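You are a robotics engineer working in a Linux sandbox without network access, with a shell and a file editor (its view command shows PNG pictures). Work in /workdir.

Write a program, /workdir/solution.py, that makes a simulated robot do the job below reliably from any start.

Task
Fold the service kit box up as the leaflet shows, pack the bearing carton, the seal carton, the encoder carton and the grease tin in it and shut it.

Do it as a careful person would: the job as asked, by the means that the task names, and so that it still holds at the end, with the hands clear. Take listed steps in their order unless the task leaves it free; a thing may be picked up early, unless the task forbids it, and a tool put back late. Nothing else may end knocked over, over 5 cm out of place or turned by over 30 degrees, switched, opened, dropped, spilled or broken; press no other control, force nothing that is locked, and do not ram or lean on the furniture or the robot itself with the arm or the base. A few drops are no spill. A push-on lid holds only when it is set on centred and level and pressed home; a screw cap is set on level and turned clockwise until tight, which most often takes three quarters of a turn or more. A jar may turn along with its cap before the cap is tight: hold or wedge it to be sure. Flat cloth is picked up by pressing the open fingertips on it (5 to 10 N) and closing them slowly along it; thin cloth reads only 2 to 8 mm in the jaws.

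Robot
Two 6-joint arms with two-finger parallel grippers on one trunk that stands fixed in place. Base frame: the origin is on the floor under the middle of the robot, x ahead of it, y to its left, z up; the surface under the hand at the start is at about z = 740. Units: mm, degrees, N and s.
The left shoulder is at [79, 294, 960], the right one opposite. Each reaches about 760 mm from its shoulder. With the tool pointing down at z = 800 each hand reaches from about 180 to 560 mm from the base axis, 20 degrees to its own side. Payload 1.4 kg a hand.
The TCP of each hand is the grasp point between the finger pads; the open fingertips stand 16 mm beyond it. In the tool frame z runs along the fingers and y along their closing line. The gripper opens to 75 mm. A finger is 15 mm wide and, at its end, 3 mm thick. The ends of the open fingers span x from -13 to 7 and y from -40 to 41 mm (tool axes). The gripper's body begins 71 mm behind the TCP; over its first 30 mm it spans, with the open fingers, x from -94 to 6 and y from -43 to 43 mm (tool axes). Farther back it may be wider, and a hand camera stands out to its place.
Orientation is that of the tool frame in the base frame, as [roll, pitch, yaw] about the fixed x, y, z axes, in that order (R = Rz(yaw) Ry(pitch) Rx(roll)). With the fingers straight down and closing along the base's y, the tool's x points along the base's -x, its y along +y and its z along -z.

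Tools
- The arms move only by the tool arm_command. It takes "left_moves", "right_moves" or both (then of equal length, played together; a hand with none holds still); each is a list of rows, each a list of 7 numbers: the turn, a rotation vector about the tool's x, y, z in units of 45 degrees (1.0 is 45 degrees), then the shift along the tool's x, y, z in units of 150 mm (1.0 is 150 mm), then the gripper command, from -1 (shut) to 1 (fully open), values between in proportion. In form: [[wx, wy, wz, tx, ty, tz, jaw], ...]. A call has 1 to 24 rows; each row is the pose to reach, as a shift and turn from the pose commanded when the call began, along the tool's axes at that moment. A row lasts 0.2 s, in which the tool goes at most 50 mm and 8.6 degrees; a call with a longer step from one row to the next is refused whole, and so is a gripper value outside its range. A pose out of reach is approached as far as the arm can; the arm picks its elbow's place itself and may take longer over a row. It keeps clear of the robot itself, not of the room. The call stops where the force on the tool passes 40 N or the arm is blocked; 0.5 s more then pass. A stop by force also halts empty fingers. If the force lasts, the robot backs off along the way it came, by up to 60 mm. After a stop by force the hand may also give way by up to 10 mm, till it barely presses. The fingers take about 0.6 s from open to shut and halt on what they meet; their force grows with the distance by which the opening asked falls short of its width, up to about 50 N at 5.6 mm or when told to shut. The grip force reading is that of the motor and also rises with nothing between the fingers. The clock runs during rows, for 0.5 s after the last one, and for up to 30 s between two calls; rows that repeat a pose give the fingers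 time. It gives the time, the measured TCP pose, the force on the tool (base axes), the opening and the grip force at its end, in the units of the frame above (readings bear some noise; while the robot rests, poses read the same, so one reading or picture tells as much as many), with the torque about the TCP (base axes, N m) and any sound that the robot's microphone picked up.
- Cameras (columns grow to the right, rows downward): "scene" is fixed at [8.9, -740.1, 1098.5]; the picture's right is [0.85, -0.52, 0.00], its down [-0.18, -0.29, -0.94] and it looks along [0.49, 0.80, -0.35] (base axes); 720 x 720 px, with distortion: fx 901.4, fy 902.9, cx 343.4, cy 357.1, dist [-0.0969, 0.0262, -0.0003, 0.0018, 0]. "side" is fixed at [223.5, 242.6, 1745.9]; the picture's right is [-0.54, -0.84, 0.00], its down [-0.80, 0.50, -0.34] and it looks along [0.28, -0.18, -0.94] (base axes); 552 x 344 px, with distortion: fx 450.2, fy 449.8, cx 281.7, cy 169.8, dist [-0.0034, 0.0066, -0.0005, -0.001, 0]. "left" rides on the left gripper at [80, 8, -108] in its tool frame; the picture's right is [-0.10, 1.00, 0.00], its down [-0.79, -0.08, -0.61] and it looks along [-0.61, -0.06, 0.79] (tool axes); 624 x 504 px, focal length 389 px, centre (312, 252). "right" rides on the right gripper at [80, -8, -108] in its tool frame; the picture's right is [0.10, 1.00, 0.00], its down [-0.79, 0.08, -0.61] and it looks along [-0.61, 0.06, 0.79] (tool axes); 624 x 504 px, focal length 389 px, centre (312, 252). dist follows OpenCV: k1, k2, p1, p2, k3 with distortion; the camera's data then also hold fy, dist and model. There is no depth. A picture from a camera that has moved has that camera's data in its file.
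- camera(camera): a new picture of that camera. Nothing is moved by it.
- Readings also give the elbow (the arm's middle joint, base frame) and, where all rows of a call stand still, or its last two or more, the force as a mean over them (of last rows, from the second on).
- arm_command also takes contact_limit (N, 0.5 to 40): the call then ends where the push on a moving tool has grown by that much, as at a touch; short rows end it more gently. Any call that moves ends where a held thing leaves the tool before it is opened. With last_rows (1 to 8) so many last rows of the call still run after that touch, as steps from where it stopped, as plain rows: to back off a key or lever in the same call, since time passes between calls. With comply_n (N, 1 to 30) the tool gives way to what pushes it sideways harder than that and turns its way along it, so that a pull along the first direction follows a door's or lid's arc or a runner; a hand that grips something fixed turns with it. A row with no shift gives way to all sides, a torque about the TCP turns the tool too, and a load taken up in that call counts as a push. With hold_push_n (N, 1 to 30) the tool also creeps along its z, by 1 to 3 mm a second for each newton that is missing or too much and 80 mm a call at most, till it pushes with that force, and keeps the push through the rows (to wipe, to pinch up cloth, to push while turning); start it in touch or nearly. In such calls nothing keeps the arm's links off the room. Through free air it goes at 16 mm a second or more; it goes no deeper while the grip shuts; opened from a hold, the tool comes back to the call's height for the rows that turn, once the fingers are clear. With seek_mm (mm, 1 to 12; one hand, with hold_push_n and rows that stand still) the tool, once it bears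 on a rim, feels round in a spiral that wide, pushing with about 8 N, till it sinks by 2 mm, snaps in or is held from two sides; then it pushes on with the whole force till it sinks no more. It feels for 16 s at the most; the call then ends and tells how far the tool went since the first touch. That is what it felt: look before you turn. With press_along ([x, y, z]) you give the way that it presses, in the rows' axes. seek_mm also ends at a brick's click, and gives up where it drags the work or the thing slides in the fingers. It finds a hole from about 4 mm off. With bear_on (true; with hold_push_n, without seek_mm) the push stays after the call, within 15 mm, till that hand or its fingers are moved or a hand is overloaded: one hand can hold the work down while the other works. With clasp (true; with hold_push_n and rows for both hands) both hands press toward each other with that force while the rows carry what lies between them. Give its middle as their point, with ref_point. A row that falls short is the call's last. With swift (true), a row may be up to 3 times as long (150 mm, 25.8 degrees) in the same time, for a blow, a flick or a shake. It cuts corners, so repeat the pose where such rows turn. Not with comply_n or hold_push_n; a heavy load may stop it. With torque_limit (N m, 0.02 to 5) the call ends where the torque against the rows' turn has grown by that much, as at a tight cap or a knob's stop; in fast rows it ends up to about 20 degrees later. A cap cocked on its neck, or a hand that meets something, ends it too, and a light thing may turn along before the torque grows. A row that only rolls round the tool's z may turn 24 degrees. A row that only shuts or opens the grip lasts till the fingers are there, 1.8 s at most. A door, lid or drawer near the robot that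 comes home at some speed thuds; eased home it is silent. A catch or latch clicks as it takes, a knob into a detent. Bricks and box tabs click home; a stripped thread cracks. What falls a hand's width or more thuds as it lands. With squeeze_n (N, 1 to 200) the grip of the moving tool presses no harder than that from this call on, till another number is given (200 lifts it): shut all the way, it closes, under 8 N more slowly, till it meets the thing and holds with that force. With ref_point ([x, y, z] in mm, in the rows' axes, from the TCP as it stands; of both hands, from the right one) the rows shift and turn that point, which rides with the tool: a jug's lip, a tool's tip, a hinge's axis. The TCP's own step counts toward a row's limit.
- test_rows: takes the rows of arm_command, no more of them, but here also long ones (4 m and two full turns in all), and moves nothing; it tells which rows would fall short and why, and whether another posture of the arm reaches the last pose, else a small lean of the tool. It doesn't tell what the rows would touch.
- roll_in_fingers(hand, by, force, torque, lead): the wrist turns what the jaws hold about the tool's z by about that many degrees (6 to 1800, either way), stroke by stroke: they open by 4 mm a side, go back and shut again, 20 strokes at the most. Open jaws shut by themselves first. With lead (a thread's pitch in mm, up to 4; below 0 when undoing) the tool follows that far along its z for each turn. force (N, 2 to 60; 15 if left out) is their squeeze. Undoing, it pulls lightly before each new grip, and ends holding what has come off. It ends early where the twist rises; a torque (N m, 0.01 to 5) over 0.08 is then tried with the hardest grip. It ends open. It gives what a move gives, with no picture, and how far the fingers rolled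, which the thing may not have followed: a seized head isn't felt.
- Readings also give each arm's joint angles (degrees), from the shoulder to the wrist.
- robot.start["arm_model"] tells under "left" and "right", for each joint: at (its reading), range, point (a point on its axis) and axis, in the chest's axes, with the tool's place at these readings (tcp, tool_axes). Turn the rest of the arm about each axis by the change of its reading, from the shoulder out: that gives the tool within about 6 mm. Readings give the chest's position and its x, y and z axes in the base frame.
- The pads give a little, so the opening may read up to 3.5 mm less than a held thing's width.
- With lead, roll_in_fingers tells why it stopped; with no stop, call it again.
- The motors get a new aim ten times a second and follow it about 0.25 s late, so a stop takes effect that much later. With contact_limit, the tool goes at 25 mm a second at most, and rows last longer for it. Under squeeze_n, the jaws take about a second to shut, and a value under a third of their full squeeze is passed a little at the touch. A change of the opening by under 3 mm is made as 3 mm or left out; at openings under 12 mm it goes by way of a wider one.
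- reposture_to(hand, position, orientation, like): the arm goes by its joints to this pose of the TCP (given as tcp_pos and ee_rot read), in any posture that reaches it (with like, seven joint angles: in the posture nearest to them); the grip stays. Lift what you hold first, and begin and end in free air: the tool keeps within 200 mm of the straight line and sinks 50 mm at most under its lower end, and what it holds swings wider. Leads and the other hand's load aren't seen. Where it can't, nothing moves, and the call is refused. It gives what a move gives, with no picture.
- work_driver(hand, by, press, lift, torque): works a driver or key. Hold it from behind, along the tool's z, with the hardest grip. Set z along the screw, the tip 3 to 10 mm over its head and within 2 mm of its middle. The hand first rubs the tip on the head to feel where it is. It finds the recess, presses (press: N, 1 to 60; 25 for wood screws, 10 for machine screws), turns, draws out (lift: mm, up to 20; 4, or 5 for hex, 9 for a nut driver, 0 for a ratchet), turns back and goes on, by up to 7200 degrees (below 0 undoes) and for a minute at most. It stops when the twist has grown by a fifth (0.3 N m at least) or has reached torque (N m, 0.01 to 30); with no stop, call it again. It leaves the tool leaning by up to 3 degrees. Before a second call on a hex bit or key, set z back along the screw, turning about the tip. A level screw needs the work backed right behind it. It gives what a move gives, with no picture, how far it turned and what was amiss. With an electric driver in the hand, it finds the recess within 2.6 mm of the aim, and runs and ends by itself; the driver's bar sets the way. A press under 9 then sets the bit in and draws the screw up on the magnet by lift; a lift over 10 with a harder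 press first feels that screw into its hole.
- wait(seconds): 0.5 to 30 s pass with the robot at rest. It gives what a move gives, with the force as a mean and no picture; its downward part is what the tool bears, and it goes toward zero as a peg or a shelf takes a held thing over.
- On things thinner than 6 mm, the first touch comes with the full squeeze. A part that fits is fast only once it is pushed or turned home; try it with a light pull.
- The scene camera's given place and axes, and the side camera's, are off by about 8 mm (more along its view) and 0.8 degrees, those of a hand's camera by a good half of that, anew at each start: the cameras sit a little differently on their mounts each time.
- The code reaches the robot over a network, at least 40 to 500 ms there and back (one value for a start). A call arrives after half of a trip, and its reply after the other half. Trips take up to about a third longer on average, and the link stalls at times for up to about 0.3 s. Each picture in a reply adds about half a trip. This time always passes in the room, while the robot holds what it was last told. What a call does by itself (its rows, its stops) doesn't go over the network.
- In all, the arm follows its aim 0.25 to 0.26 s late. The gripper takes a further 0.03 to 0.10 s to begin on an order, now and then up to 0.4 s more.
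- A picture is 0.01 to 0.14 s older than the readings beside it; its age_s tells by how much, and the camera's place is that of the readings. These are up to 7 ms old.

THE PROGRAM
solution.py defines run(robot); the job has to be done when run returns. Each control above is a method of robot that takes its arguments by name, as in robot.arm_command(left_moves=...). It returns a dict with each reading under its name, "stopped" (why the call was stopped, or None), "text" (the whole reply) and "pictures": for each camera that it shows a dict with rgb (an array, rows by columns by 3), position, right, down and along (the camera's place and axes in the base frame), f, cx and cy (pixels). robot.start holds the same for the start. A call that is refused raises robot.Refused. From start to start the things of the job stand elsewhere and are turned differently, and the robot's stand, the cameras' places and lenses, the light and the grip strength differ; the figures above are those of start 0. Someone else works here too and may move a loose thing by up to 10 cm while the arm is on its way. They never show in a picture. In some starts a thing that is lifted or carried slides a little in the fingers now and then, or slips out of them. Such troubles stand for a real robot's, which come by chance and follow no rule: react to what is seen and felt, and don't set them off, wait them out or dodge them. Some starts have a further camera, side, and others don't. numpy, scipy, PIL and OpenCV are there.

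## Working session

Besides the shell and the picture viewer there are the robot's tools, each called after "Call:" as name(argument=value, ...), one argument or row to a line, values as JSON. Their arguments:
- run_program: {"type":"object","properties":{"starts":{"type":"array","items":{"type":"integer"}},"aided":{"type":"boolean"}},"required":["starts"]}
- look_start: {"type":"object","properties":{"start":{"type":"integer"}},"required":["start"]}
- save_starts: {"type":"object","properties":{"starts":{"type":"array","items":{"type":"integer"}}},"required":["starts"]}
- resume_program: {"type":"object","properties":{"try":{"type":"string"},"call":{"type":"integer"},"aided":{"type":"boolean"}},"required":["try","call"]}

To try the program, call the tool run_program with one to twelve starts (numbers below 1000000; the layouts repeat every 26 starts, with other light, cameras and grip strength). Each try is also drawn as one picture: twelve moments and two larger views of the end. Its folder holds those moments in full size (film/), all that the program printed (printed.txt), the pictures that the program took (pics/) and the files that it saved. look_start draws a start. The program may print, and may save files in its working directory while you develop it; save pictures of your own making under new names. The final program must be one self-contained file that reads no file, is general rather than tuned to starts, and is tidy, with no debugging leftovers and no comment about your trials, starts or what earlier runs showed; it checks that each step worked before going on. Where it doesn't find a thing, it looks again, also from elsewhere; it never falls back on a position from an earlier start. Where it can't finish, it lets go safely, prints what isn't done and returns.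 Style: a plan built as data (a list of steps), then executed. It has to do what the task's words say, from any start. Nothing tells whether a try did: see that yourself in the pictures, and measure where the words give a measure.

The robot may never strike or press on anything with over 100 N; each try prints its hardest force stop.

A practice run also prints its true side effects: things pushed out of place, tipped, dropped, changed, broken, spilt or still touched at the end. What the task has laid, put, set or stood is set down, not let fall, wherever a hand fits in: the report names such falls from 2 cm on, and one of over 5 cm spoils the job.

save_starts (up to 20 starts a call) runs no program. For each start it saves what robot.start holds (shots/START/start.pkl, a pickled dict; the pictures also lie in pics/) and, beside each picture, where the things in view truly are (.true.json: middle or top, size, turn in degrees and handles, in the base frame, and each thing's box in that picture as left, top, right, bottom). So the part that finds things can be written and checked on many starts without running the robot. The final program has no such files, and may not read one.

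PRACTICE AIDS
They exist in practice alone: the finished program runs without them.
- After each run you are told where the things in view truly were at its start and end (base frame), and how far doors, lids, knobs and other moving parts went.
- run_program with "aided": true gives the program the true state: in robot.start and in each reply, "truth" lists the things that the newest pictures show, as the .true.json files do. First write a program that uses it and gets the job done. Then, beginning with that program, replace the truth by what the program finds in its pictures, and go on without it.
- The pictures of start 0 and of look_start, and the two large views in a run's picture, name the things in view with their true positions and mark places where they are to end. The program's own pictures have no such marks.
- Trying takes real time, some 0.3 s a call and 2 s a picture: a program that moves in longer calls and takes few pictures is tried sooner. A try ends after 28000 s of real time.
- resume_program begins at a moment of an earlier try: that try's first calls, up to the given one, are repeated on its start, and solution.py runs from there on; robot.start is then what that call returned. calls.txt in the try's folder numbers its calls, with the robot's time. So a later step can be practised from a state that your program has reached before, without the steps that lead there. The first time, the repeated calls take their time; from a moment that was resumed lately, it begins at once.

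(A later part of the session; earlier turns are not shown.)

```bash
cd /workdir/dev; wc -l p*.py x3.py dbg.py; cat ed.py; cat mk.sh; cat ../tmp/full.txt
```

```text
   137 p1_math.py
    44 p1b_shape.py
   193 p2_robot.py
   134 p3_box.py
   206 p4_see.py
   216 p5_belief.py
    51 p5b_find.py
   160 p6_plan.py
   406 p7_job.py
   120 p7a_slide.py
   231 p7b_fold.py
   237 p7c_hem.py
   206 p7d_lid.py
   136 p7e_pack.py
    83 p7f_main.py
    59 x3.py
    33 dbg.py
  2652 total
import glob
def path(p): p=p.rstrip("_"); return (glob.glob(f'/workdir/dev/{p}_*.py')+glob.glob(f'/workdir/dev/{p}.py'))[0]
def sub(p,a,b,new):
    p=path(p); s=open(p).read(); i=s.index(a); j=s.index(b,i) if b else len(s); open(p,'w').write(s[:i]+new+s[j:])
def rep(p,a,b):
    p=path(p); s=open(p).read(); assert a in s,a; open(p,'w').write(s.replace(a,b))
cd /workdir; (cat dev/p1_math.py dev/p1b_shape.py dev/p2_robot.py dev/p3_box.py dev/p4_see.py dev/p5_belief.py dev/p5b_find.py dev/p6_plan.py dev/p7*.py dev/dbg.py dev/x3.py; echo; echo "def work(job):"; sed 's/^/    /'; cat <<G
def run(robot):
    spy=Spy(robot); job=Aided(spy)
    try: work(job)
    except Trouble as e: spy.say('TROUBLE',e)
    finally: spy.dump()
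G
) > solution.py
job.survey()
job.spy.say('LEFT',[str(s) for s in carry_out(job,make_plan(job))])
job.let_go()
```

```bash
cd /workdir/dev; cat p7_job.py
```

```text
# ----------------------------------------------------------------- the job

LEVEL = vec(1, 1, 0)
ATTEMPTS = 12  # at one step
SETBACKS = 6  # attempts in a row that gain nothing
LOST = 0.25  # the misfit above which the box is searched for
# Where the left hand looks round from: its place, its camera's side, its lean and its roll. The right hand mirrors it.
SURVEY = (((390, 150, 990), 180, 20, 0), ((330, 280, 990), 235, 15, 0), ((330, 240, 900), 120, 5, -15), ((400, 130, 880), 190, 12, -25))


def carried(item, box, there, place="point"):
    """A goal or a block that has moved with the box."""
    turn = rot(EZ, there.yaw - box.yaw)
    return replace(item, axes=turn @ item.axes, **{place: there.at(0, 0) + turn @ (getattr(item, place) - box.at(0, 0))})


class Job:
    """The robot, what it believes about the room, and the moves that all steps share."""

    def __init__(self, robot):
        self.body = Body(robot)
        self.arms = self.body.arms
        self.belief = Belief(self.body)
        self.fixed = [name for name in robot.start["pictures"] if name not in HANDS]
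        self.things, self.held, self.bent, self.edge = {}, {}, {}, 0.0
        self.whim, self.chance = 0.0, np.random.default_rng(0)

    @property
    def box(self):
        return self.belief.box

    def look(self, *cameras, folds=None, moved=2.0):
        """See where the box is, which may have moved a little, and how far the creases named in `folds` are folded.
        If the pictures speak against the result, the fixed cameras are asked too, and then the box is searched for."""
        belief, folds = self.belief, folds or {}
        views = [belief.view(name) for name in dict.fromkeys(cameras + ("scene",) * bool(folds))]
        before, box = (belief.x.copy(), belief.cov.copy()), self.box
        if belief.follow(views, folds, moved) < LOST:
            self.take_along(box)
            return views
        views += [belief.view(name) for name in self.fixed if name not in [view.name for view in views]]
        for searching, span, turn in (([], 0, 0), ([v for v in views if v.name in self.fixed], 140, 40), (views, 400, 80)):
            belief.x, belief.cov = before[0].copy(), before[1].copy()
            if searching:
                belief.search(searching, [self.box], span, turn)
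            if belief.follow(views, folds, 5) < LOST:
                self.take_along(box)
                return views
        belief.x, belief.cov = before
        belief.refresh(views)
        raise Trouble("the box does not look as it should")

    def take_along(self, before):
        """What lay in the box has gone with it."""
        for name, thing in self.things.items():
            if before.holds(thing.centre):
                self.things[name] = carried(thing, before, self.box, "centre")

    def look_round(self):
        """Pictures from such of the survey's places as are free."""
        for (place, facing, lean, roll), (hand, s) in product(SURVEY, zip(HANDS, (1, -1))):
            goal = Goal(vec(*place) * (1, s, 1), tool_axes(s * facing, lean, s * roll), OPEN, np.zeros(3))
            if rank(self.body, [Way(hand, [goal])], self.blocks(), self.edge) and self.go(hand, self.arms[hand].joints_for(goal), OPEN):
                view = self.belief.view(hand)
                self.belief.fit(view, (40, 24, 16, 10, 6, 4, 3))
                self.belief.refresh([view])
                yield view

    def overlook(self, point):
        """Take a hand to where its camera has a place in full view. Returns the hands that got there."""
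        ways = [Way(hand, [Goal(point, tool_axes(facing, lean), OPEN, vec(-25, 0, far))], abs(lean - 10) / 30 + (220 - far) / 80)
                for hand, facing, lean, far in product(HANDS, range(0, 360, 30), (-10, 10, 30), (220, 160))]
        for way in rank(self.body, ways, self.blocks(), self.edge)[:3]:
            if self.go(way.hand, self.arms[way.hand].joints_for(way.goals[0]), OPEN):
                return [way.hand]
        return []

    def review(self, creases):
        """See with all cameras where the box lies and what became of its creases."""
        middle = np.mean([self.box.on(name, *PANELS[name].outline.mean(0)) for name in named(creases) or ["floor"]], 0)
        views = self.look(*self.fixed, *self.overlook(middle), folds=creases, moved=8)
        self.belief.recheck(views, [name for name in PANELS if name not in (*named(creases), *self.belief.fast)])

    def survey(self):
        """Find the blank, learn from it how far the arms and cameras are off, and find what else is on the table."""
        belief, blanks = self.belief, [Box(vec(430, 0), yaw) for yaw in (0, 180)]
        views = [belief.view(name, picture) for name, picture in self.body.robot.start["pictures"].items()]
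        belief.search(views, blanks, 260, 88)
        views += self.look_round()
        belief.refresh(views)
        if belief.misfit(views) > LOST and belief.search(views, blanks, 260, 88) > LOST:
            raise Trouble("the blank is not found")
        self.edge = table_edge(views)
        self.things["leaflet"] = find_leaflet(views, self.edge)
        for name in SIZES:
            self.spot(name, views)
        return views

    def spot(self, name, views, near=WORK_MIDDLE, span=640):
        """Note where pictures show a thing. False if they don't."""
        thing = find_thing(views, name, near, span, TABLE)
        if thing and self.box.holds(thing.centre):
            thing = find_thing(views, name, thing.centre, 12, TABLE + CARD)
        if thing:
            self.things[name] = thing
        return bool(thing)

    def find(self, name):
        """Find a thing anew: from where the cameras are, and else from the survey's places."""
        if not self.spot(name, [self.belief.view(camera) for camera in (*self.fixed, *HANDS)]):
            if not any(self.spot(name, [view]) for view in self.look_round()):
                raise Trouble("it is not found")

    def blocks(self, without=(), box=None):
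        things = [block for name, block in self.things.items() if name not in without]
        return panel_blocks(box or self.box, without) + things

    def plan(self, ways, box, without=()):
        """The feasible ways, the best first. After several failures chance has a say, so that another one is tried."""
        ways = [replace(w, cost=w.cost + self.whim * self.chance.random()) for w in ways]
        ways = rank(self.body, ways, self.blocks(without, box), self.edge)
        if not ways:
            raise Trouble("it is out of reach")
        return ways

    def go(self, hand, end, jaw):
        """The jaws close before the way, or open after it."""
        arm, held = self.arms[hand], self.held.get(hand)
        blocks, narrow = [replace(b, half=b.half + 22 * bool(held)) for b in self.blocks([held])], min(jaw, arm.jaw)
        way = route(self.body, hand, end, arm.width if held else narrow, blocks)
        if way is None:
            return False
        stops = [(inverse(hand, *arm.commanded), narrow)] * int(narrow < arm.jaw) + [(q, narrow) for q in way]
        if not self.body.play({hand: stops + [(end, jaw)] * int(narrow < jaw)}, carrying=bool(held)):
            raise Trouble(f"the {hand} arm was stopped on its way")
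        arm.settle()
        return True

    def rest(self, hand):
        arm = self.arms[hand]
        if np.abs(inverse(hand, *arm.commanded) - REST[hand]).max() > 1:
            if not self.go(hand, REST[hand], arm.jaw if self.held.get(hand) else OPEN):
                raise Trouble(f"the {hand} arm has no clear way back")

    def travel(self, hand, goal):
        """Through free air to a goal."""
        end = self.arms[hand].joints_for(goal)
        if not self.go(hand, end, goal.jaw):
            self.rest(hand)
            if not self.go(hand, end, goal.jaw):
                raise Trouble(f"the {hand} arm has no clear way there")
        self.arms[hand].goal = goal

    def make_room(self, way):
        """Take the other arm back if it stands near where this one is to work."""
        idle = self.arms[other(way.hand)]
        if ball_gaps(way.balls, balls(idle.name, idle.q, idle.jaw)).min() < 70:
            self.rest(idle.name)

    def approach(self, way):
        """Go to where a way begins, and see whether the box still lies as it did."""
        before = self.box
        self.travel(way.hand, way.goals[0])
        self.look(way.hand)
        if before.distance(self.box) > 25:
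            raise Trouble("the box is not where it was")

    def move(self, hand, *goals, **options):
        self.follow({hand: goals}, **options)

    def follow(self, paths, **options):
        if not self.body.follow(paths, **options):
            raise Trouble(self.body.reply["stopped"] or "a pose was out of reach")

    def land(self, hand, touching, pressing):
        """Come down gently on something hard."""
        self.move(hand, touching.shifted(6 * EZ), step=15)
        self.move(hand, touching, touching.toward(pressing, 0.4), step=5)
        self.move(hand, pressing, step=12)

    def miss(self, hand, goal):
        return goal.point - self.arms[hand].at(goal.offset)

    def aim(self, hand, goal, within=1.2):
        """Go to a goal and take out what the joints' friction leaves. Returns that correction."""
        arm, told = self.arms[hand], goal
        self.move(hand, goal, step=20)
        for _ in range(2):
            miss = self.miss(hand, goal)
            if np.linalg.norm(miss) < within:
                break
            if np.linalg.norm(miss) > 35:
                raise Trouble(f"the {hand} hand does not get to its place")
            told = told.shifted(0.8 * miss, axes=turned_by(0.6 * turn_of(goal.axes @ arm.pose()[1].T)) @ told.axes)
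            self.move(hand, told)
        return told.point - goal.point

    def track(self, goals, shifts, gain=0.6, **options):
        """Go to one goal a hand. `shifts` gathers what the hands named in it fall short by."""
        self.follow({h: [g.shifted(shifts.get(h, 0))] for h, g in goals.items()}, **options)
        for h in shifts.keys() & goals.keys():
            shift = shifts[h] + gain * self.miss(h, goals[h])
            shifts[h] = shift * 25 / max(np.linalg.norm(shift), 25)

    def let_go(self):
        """Set down what is held, ease off, open and take both hands back."""
        for hand, arm in self.arms.items():
            arm.goal = Goal(arm.at(), arm.pose()[1], arm.jaw)
            if self.held.pop(hand, None) and arm.width > 20:
                self.body.move(hand, arm.goal.shifted((TABLE - arm.at()[2]) * EZ), step=10, contact_limit=12)
            eased, rise = replace(arm.goal, jaw=min(arm.width + 40, OPEN)), np.clip(TABLE + 150 - arm.at()[2], 0, 90)
            back = eased.shifted(-0.5 * rise * eased.axes[:, 2])
            self.body.move(hand, eased, eased, back, back.shifted(0.6 * rise * EZ))
        for hand in HANDS + HANDS:
            with suppress(Trouble):
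                self.go(hand, REST[hand], OPEN)


@dataclass
class Step:
    """A line of the plan. It offers ways for a working hand and for a helping one, does its work by the
    best of them, and is done when its panel stays folded by `least` degrees. It aims at `angle`."""
    name: str
    angle: float = 0.0
    least: float = 0.0
    tries = setbacks = 0
    optional = False  # whether the job may go on without it
    comfort = 4.5  # the cost of its ways above which a better place for the box is sought

    def __str__(self):
        return f"{type(self).__name__.lower()} {self.name}"

    def progress(self, job):
        return job.box.angles[self.name]

    def done(self, job):
        """Each try gains less than the one before, so it has to reach a little less."""
        return self.progress(job) > self.least - self.tries

    def spoilt(self, job):
        """Whether its work has come undone again while it can still be made good."""
        return self.progress(job) < min(self.least - 8, 55) and job.box.angles["back"] < 8

    def hopeful(self):
        return self.tries < ATTEMPTS and self.setbacks < (3 if self.optional else SETBACKS)

    def outcome(self, box):
        return box.folded({self.name: max(self.angle, box.angles[self.name])})

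    def touched(self):
        return family(self.name)

    def creases(self):
        """The creases that it bends, and the angles between which they may come to rest."""
        return {self.name: (-5, 110)}

    def prepare(self, job):
        pass

    def helpers(self, job, box):
        return []

    def mismatch(self, worker, helper):
        return 0.0

    def choose(self, job, box):
        workers, helpers = job.plan(self.workers(job, box), box, self.touched()), self.helpers(job, box)
        if not helpers:
            return workers[:1]
        return best_pair(workers[:30], self.rank_helpers(job, helpers, box), self.mismatch)

    def rank_helpers(self, job, ways, box):
        return job.plan(ways, box)


class Crease:
    """A place on a crease, and the hand's stance over it: jaws across the crease."""

    def __init__(self, box, name, along, camera=1, lean=0.0):
        panel = PANELS[name]
        r, t = box.frames()[panel.parent]
        self.name, self.stance, self.camera, self.lean = name, (along, camera, lean), camera, lean
        self.point = r @ (panel.pivot + along * np.abs(panel.axis)) + t
        self.axis, self.up = r @ panel.axis, r[:, 2]
        self.out = np.cross(self.up, self.axis)
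        self.upright = np.column_stack([camera * self.axis, -camera * self.out, -self.up]) @ rot(EY, -lean)

    def on(self, box):
        return Crease(box, self.name, *self.stance)

    def ray(self, angle):
        return self.out * cosd(angle) + self.up * sind(angle)

    def axes(self, roll):
        """The hand's body rolls toward the inside of the fold."""
        return rot(self.axis, roll) @ self.upright

    def inner_tip(self, width):
        return tip_point(self.lean, self.camera * width / 2)

    def outer_tip(self, width):
        return tip_point(self.lean, -self.camera * width / 2)


def stances(box, name, places, leans=(-25, -10, 0, 15, 30, 42)):
    for along, camera, lean in product(places, (1, -1), leans):
        crease = Crease(box, name, along, camera, lean)
        for hand in HANDS:
            yield hand, crease, 0.4 * abs(lean - 10) / 30


def crease_moment(name, angle):
    """N mm that it takes to fold a crease this far."""
    length = np.ptp(PANELS[name].outline @ PANELS[name].axis)
    stiffness = 0.025 if name == "top" else 0.04 if PANELS[name].axis[0] else 0.092
    return length * min(stiffness * min(angle, 0.38 * angle + 10.5), 2.0)


SPRING_BACK = 0.65  # the share of a fold beyond its elastic part that stays


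def overfold(rest):
    """How far a crease has to go for it to spring back to `rest`."""
    return rest / SPRING_BACK + 17


# ----------------------------------------------------------- holding the box

def tip_point(lean, across=0.0):
    """The corner of the fingertips that touches first."""
    return vec(np.interp(lean, (-5, 5), (-5, 6)), across, TIP)


def pin_ways(box, spots, push=np.zeros(3)):
    """Ways to press the open fingertips on card that lies flat. A spot is u, v and the force."""
    ways, spots = [], [spot for spot in spots if abs(box.first_hit(box.at(*spot[:2], 100), -EZ) - 100) < 5]
    for facing, lean in product(range(0, 360, 24), (-20, 0, 18, 32, 43)):
        axes = tool_axes(box.yaw + facing, lean)
        for (u, v, weight), hand in product(spots, HANDS):
            down = Goal(box.at(u, v), axes, OPEN, tip_point(lean), -weight * EZ)
            ways.append(Way(hand, [down.slack().shifted(75 * EZ), bracing(down, push), down], abs(lean - 10) / 100, (u, v)))
    return ways


def pin(job, way):
    job.approach(way)
    down = replace(way.goals[-1], point=job.box.at(*way.detail))
    job.move(way.hand, down.slack().shifted(8 * EZ), down.slack(), down, step=20)
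    if abs(job.miss(way.hand, down)[2]) > 12:
        raise Trouble("the holding hand did not land on the card")
    return down


def unpin(job, hand, down):
    job.move(hand, down.slack(), down.slack().shifted(75 * EZ), step=40)


def bracing(down, force):
    """The holding hand's goal while the other one pushes on the box with `force`."""
    return replace(down, force=down.force - 0.7 * force * LEVEL)


def braced(job, hand, path, shift, down, **options):
    """One hand works while the other one holds against it. Returns how far the first falls short."""
    job.follow({hand: [g.shifted(shift) for g in path], other(hand): [bracing(down, g.force) for g in path]}, **options)
    return job.miss(hand, path[-1])


UPRIGHT, ASTRIDE = 12.0, 44.0


def wall_grip(crease, box, jaw, beyond=0.0):
    """Fingers on both faces of a standing wall. They hold it up to `beyond` degrees nearer to upright."""
    crease, angle = crease.on(box), min(box.angles[crease.name] + beyond, 90)
    return Goal(crease.point + 24 * crease.ray(angle), crease.axes(angle - 90), jaw)


def drawn_back(goal, by, jaw=36):
    return goal.shifted(-by * goal.axes[:, 2], jaw=jaw)


def hold_ways(box, places):
    ways = []
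    for name in places:
        for hand, crease, cost in stances(box, name, places[name]):
            grip = wall_grip(crease, box, ASTRIDE, UPRIGHT)
            ways.append(Way(hand, [drawn_back(grip, 60, ASTRIDE), grip], cost, crease))
    return ways


def hold(job, way):
    """Take the box by a wall. Returns the hand's goal."""
    job.approach(way)
    grip = wall_grip(way.detail, job.box, ASTRIDE, UPRIGHT)
    grip = grip.shifted(job.aim(way.hand, drawn_back(grip, 40, ASTRIDE)))
    job.move(way.hand, grip, step=20)
    if job.miss(way.hand, grip)[2] < -10:
        raise Trouble("the fingers did not get astride the wall")
    job.move(way.hand, replace(grip, jaw=0), hold=3, squeeze_n=35)
    return replace(grip, jaw=0)


def release(job, hand, grip):
    job.move(hand, grip.slack(), *(drawn_back(grip.slack(), by, ASTRIDE) for by in (0, 0, 60)))
```

```bash
cd /workdir/dev; cat p5b_find.py p7e_pack.py p7f_main.py
```

```text
# ------------------------------------------------- the rest of the table top

SIZES = {"encoder carton": vec(62, 46, 19), "grease tin": vec(46, 46, 18), "seal carton": vec(50, 46, 16), "bearing carton": vec(44, 44, 17)}
LEAFLET_WIDTH, LEAFLET_LENGTH, LEAFLET_LEAN = 420.0, 297.0, 30.0


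def table_edge(views):
    """The x at which the table begins."""
    xs, ys = np.arange(120.0, 480, 2), np.arange(-480.0, 481, 8)
    table, grey = (sum(view.from_above(view.kinds[kind], xs, ys).sum(1) for view in views) for kind in ("table", "grey"))
    return xs[np.cumsum(table / (table + grey + 1) - 0.35).argmin()]


def find_leaflet(views, edge):
    """The leaflet's foot is where white begins beyond the table's colour."""
    across = (-LEAFLET_WIDTH / 2, LEAFLET_WIDTH / 2)
    solids = [(1, corners([0], across, (0, 60)) @ rot(EY, LEAFLET_LEAN).T), (-1, corners((-30, 0), across, [0]))]
    sights = [(view, (view.kinds["grey"] & view.bright) * 1.0 - view.kinds["table"]) for view in views]
    centre, yaw, _ = locate(sights, solids, vec(edge + 330, 0), np.arange(-36.0, 37, 3), 260, 5)
    axes = rot(EZ, yaw) @ rot(EY, LEAFLET_LEAN)
    return Block(vec(*centre, TABLE) + axes @ vec(60, 0, LEAFLET_LENGTH / 2), axes, vec(64, LEAFLET_WIDTH / 2 + 6, LEAFLET_LENGTH / 2))


def thing_evidence(view, name):
    """A thing's colour, with the label and the glare that lie within it. The table speaks against it."""
    coloured = cv2.morphologyEx(view.kinds[name].astype(np.uint8), cv2.MORPH_OPEN, np.ones((2, 2)))
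    for contour in cv2.findContours(coloured, cv2.RETR_EXTERNAL, cv2.CHAIN_APPROX_SIMPLE)[0]:
        cv2.fillConvexPoly(coloured, cv2.convexHull(contour), 1)
    return np.where(view.kinds["table"] & ~view.bright, -1.0, coloured)


def find_thing(views, name, near, span, level):
    """A carton or the tin that lies on a level, by its colour and shape. None if it is not seen."""
    half, round_ = SIZES[name] / 2, "tin" in name
    rim = [(cosd(a), sind(a), z) for a in range(0, 360, 15) for z in (1.5, 2)]
    solid = (rim if round_ else corners((-1, 1), (-1, 1), (0, 2))) * half + (level - TABLE) * EZ
    around = lambda yaw, turn, step: yaw + np.arange(-turn, turn + 1.0, step) if not round_ else [0.0]
    sights = [(view, view.kinds[name]) for view in views]
    centre, _, _ = locate(sights, [(-0.3, solid * (2, 2, 1)), (1, solid)], near[:2], around(0, 90, 30), span, 4)
    best, found = 0.0, None
    for view in views:
        evidence = thing_evidence(view, name)
        if view.from_above(evidence > 0, *(c + np.arange(-50.0, 51, 4) for c in centre)).sum() > 25:
            place, yaw, _ = locate([(view, evidence)], [(1, solid)], centre, around(0, 90, 6), 36, 2)
            place, yaw, share = locate([(view, evidence)], [(1, solid)], place, around(yaw, 6, 1.5), 5, 0.7)
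            sharpness = view.camera.focal[0] / np.linalg.norm(view.camera.position - vec(*place, TABLE))
            if share > 0.25 and share ** 2 * sharpness > best:
                best, found = share ** 2 * sharpness, Block(vec(*place, level + half[2]), rot(EZ, yaw), half)
    return found


# ------------------------------------------------------------------ packing

CELLS = {"bearing carton": (-40, -33), "seal carton": (40, -29), "encoder carton": (-39, 33), "grease tin": (42, 36)}
CARRY_LEANS = (-20, 0, 15, 30, 40, 48)
PAD = vec(-1, 0, 9)


def rake(job, name):
    """Draw a thing nearer that the jaws cannot get round: the shut fingers lie over its far edge."""
    thing, ways = job.things[name], []
    for hand, lean, spin, beyond in product(HANDS, range(40, 69, 3), (0, -45, 45, -75, 75), (4, 9, 14)):
        toward = heading(ARM_BASE[hand] - thing.centre)
        inward = rot(EZ, toward) @ EX
        behind = Goal(thing.centre + 3 * EZ - (thing.half[0] + beyond) * inward, tool_axes(toward, lean) @ rot(EZ, spin), 0)
        drawn = behind.shifted(100 * inward, force=-2 * EZ)
        ways.append(Way(hand, [behind.shifted(30 * EZ), behind, drawn, drawn.slack().shifted(50 * EZ)], lean / 15 - beyond / 10))
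    way = job.plan(ways, job.box, [name])[0]
    job.note("rake", way.hand, way.cost, way.goals[1].axes[:, 2], way.goals[1].point)
    job.make_room(way)
    job.travel(way.hand, way.goals[0])
    shift, (_, behind, drawn, lifted) = job.aim(way.hand, way.goals[0]), way.goals
    job.move(way.hand, behind.shifted(shift, force=drawn.force), drawn.shifted(shift), step=10)
    job.note("raked", job.arms[way.hand].at(), job.arms[way.hand].load)
    job.move(way.hand, lifted)
    job.rest(way.hand)


class Pack(Step):
    """Put a thing down in its corner of the box."""

    def done(self, job):
        """It lies in the box, clear of where the wings and the flap will come."""
        if self.name not in job.things:
            return False
        thing = job.things[self.name]
        points = corners((-1, 1), (-1, 1), [0]) * thing.half * (0.8 if "tin" in self.name else 1) @ thing.axes.T + thing.centre
        return bool((np.abs((points - job.box.at(0, 4)) @ job.box.axes)[:, :2] < (83, 72)).all())

    def creases(self):
        return {}

    def progress(self, job):
        return 0.0

    def spoilt(self, job):
        return not self.done(job)

    def prepare(self, job):
        job.find(self.name)
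        for _ in range(3):
            far = min(np.linalg.norm((job.things[self.name].centre - base) * LEVEL) for base in ARM_BASE.values()) > 620
            if not far or any(w.cost < 5 for w in rank(job.body, self.pickers(job), job.blocks([self.name]), job.edge)):
                break
            rake(job, self.name)
            job.find(self.name)

    def outcome(self, box):
        return box

    @staticmethod
    def astride(foot, facing, lean, jaw):
        """The middle of the pads over a place, and the fingertips just clear of it."""
        axes = tool_axes(facing, lean)
        return Goal(foot + (3.5 + (axes @ (PAD - tip_point(lean)))[2]) * EZ, axes, jaw, PAD)

    @staticmethod
    def hover(down):
        """From here the hand's camera has the place in view."""
        return down.shifted(85 * EZ - 70 * down.axes[:, 2] * LEVEL)

    def grasp(self, thing, turn, lean):
        return self.astride(thing.centre - thing.half[2] * EZ, heading(thing.axes[:, 0]) + turn, lean, OPEN)

    def pickers(self, job):
        thing, ways, round_ = job.things[self.name], [], "tin" in self.name
        for turn, lean, hand in product(range(0, 360, 15), CARRY_LEANS, HANDS):
            width, askew = 2 * thing.half[int((turn + 45) % 180 < 90)], 0 if round_ else abs(wrap(4 * turn)) / 4
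            if width < 55 and askew < 20:
                down = self.grasp(thing, turn, lean)
                ways.append(Way(hand, [self.hover(down), down.shifted(85 * EZ), down], abs(lean - 5) / 60 + askew / 10, (turn, lean, width)))
        return ways

    def workers(self, job, box):
        ways = []
        for facing, lean, hand in product(range(0, 360, 90), CARRY_LEANS, HANDS):
            down = self.astride(box.at(*CELLS[self.name]), box.yaw + facing, lean, 60)
            ways.append(Way(hand, [down.shifted(85 * EZ), down, self.hover(down)], 0.5 * ("encoder" in self.name and facing % 180 > 0), (facing, lean)))
        return ways

    def choose(self, job, box):
        picks, places = job.plan(self.pickers(job), box, [self.name]), job.plan(self.workers(job, box), box, CELLS)
        tilt = lambda a, b: abs(a.detail[1] - b.detail[1])
        pairs = [(a, b) for a, b in product(picks, places) if a.hand == b.hand and tilt(a, b) <= 20]
        if not pairs:
            raise Trouble("it cannot be both taken and set down")
        pick, place = min(pairs, key=lambda pair: pair[0].cost + pair[1].cost + tilt(*pair) / 8)
        return replace(pick, cost=0.0), place

    def act(self, job, pick, place):
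        hand, arm, (turn, lean, width), cell = pick.hand, job.arms[pick.hand], pick.detail, CELLS[self.name]
        before = job.things[self.name]
        job.travel(hand, pick.goals[0])
        if not job.spot(self.name, job.look(hand), before.centre, 60):
            raise Trouble("it is not where it was")
        thing = job.things[self.name]
        turned = wrap(2 * (heading(thing.axes[:, 0]) - heading(before.axes[:, 0]))) / 2
        if thing.half[0] - thing.half[1] < 3:
            turned, width = wrap(4 * turned) / 4, 2 * thing.half[0]
        if np.linalg.norm(thing.centre - before.centre) > 25 or abs(turned) > 20:
            raise Trouble("it has moved")
        down = self.grasp(replace(thing, axes=before.axes), turn + turned, lean)
        job.move(hand, down.shifted(55 * EZ))
        down = down.shifted(job.aim(hand, down.shifted(24 * EZ)))
        job.move(hand, down, step=15)
        job.move(hand, replace(down, jaw=0), hold=3, squeeze_n=20)
        job.note("  gripped", arm.width, width, arm.at(down.offset).round(), arm.load.round(1))
        if abs(arm.width - width) > 9 and abs(arm.width - 2 * thing.half[2]) > 4:
            raise Trouble("the fingers did not close on it")
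        job.held[hand], width = self.name, arm.width
        job.move(hand, down.shifted(85 * EZ, jaw=0), carrying=True)
        job.travel(hand, replace(place.goals[0], jaw=0))
        job.look(hand)
        facing, leaning = place.detail
        down = self.astride(job.box.at(*cell, 25 * sind(abs(lean - leaning))), job.box.yaw + facing, leaning, 0)
        down = down.shifted(job.aim(hand, down.shifted(60 * EZ)))
        job.move(hand, down.shifted(10 * EZ), replace(down, force=-5 * EZ), step=15, carrying=True)
        job.note("  set", arm.width, (arm.at(down.offset) - job.box.at(*cell, 4)).round(), arm.load.round(1))
        job.held[hand] = None
        down = replace(down, jaw=width + 14)
        job.move(hand, down, hold=2)
        job.move(hand, down.shifted(85 * EZ), self.hover(down))
        if not job.spot(self.name, job.look(hand), down.point, 90):
            raise Trouble("it is not seen in the box")
        job.note("  at", ((job.things[self.name].centre - job.box.at(0, 0)) @ job.box.axes).round())


# ----------------------------------------------------------------- the plan

def make_plan(job):
    """The steps in the leaflet's order, but that the lid's wings and flap and the front wall's top are creased while
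    they lie flat. If no side is in easy reach, a wing or the flap comes first: the blank is then slid by it."""
    near, far = "-+" if cosd(job.box.yaw) > 0 else "+-"
    sides = [[Pinch(name, 35, STARTED), Fold(name, 66, 55)] for name in ("side" + near, "side" + far)]
    rims = [[Pinch(name, 35, STARTED), Fold(name, *angles)]
            for name, angles in (("wing" + far, (87, 83, 172)), ("wing" + near, (87, 83, 172)), ("flap", (68, 60, 130)))]
    ease = {steps[0].name: sum(effort(job, step, job.box)[0] for step in steps) for steps in sides + rims}
    easiest = lambda steps: ease[steps[0].name]
    sides.sort(key=easiest)
    plan = list(min(rims, key=easiest)) if easiest(sides[0]) > 2 * GOOD_ENOUGH else []
    plan += sides[0] + sides[1] + [Press(steps[0].name, 89, 85) for steps in sides]
    hem = Pinch("top", 20, 12)
    hem.optional = True
    plan.insert(2 * (effort(job, hem, job.box)[0] > hem.comfort), hem)
    plan += [Twist(f"{end} ear{mark}", 91, 83) for end in ("front", "back") for mark in (near, far)]
    plan += [Curl("top", 25, 21), Hoist("front", 28, 18), Roll("inner", 100, 90)]
    plan += sum(rims, []) + [Peel("back", 15, 11), Raise("back", 35, 27)]
    return plan + [Pack(name) for name in CELLS] + [Shut("lid", 90)]


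def first_handle(job, plan):
    """The two steps that most easily stand up a panel by which the blank can be slid."""
    pairs = [[next(s for s in plan if isinstance(s, kind) and s.name == name) for kind in (Pinch, Fold)] for name in HANDLES]
    cost = lambda step: 0 if step.done(job) else effort(job, step, job.box)[0] + 3 * step.setbacks + 2 * ("side" not in step.name)
    return min(pairs, key=lambda pair: sum(map(cost, pair)))


def attempt(job, steps):
    """Try the first of the steps once."""
    step, before = steps[0], steps[0].progress(job)
    job.whim, job.bent = 0.8 * max(step.setbacks - 1, 0), {}
    for hand in HANDS:
        job.body.align(hand)
    try:
        step.prepare(job)
        ways = arrange(job, steps, step.comfort + 3 * bool(step.tries) * (step.setbacks != 3))
        job.bent = step.creases()
        step.act(job, *ways)
    finally:
        step.tries += 1
        step.setbacks = step.setbacks + 1 if step.progress(job) < before + 3 else 0


def carry_out(job, plan):
    """Do the steps in their order, and go back to those whose work has come undone. Returns the steps that are left."""
    todo, troubles = list(plan), 0
    while todo and troubles < ATTEMPTS:
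        try:
            if troubles:
                job.review(job.bent)
                todo = [step for step in plan if step in todo or step.hopeful() and step.spoilt(job)]
                todo = todo if handles(job.box) else first_handle(job, plan) + todo
            step = todo[0]
            if step.done(job) or step.optional and not step.hopeful():
                step.optional, todo, troubles = True, todo[1:], 0
                job.ck()
            elif step.hopeful():
                attempt(job, todo)
                troubles = 0
            else:
                break
        except (Trouble, ValueError, ArithmeticError) as trouble:
            print(f"{todo[0]}: {trouble}")
            job.note("TROUBLE", todo[0], repr(trouble))
            job.let_go()
            troubles += 1
    return [step for step in plan if step in todo or isinstance(step, Pack) and not step.done(job)]


def run(robot):
    job = Job(robot)
    try:
        job.survey()
        left = carry_out(job, make_plan(job))
    except (Trouble, ValueError, ArithmeticError) as trouble:
        left = [f"any step ({trouble})"]
    job.let_go()
    print("Not done: " + ", ".join(map(str, left)) if left else "The box is folded, packed and shut.")
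```

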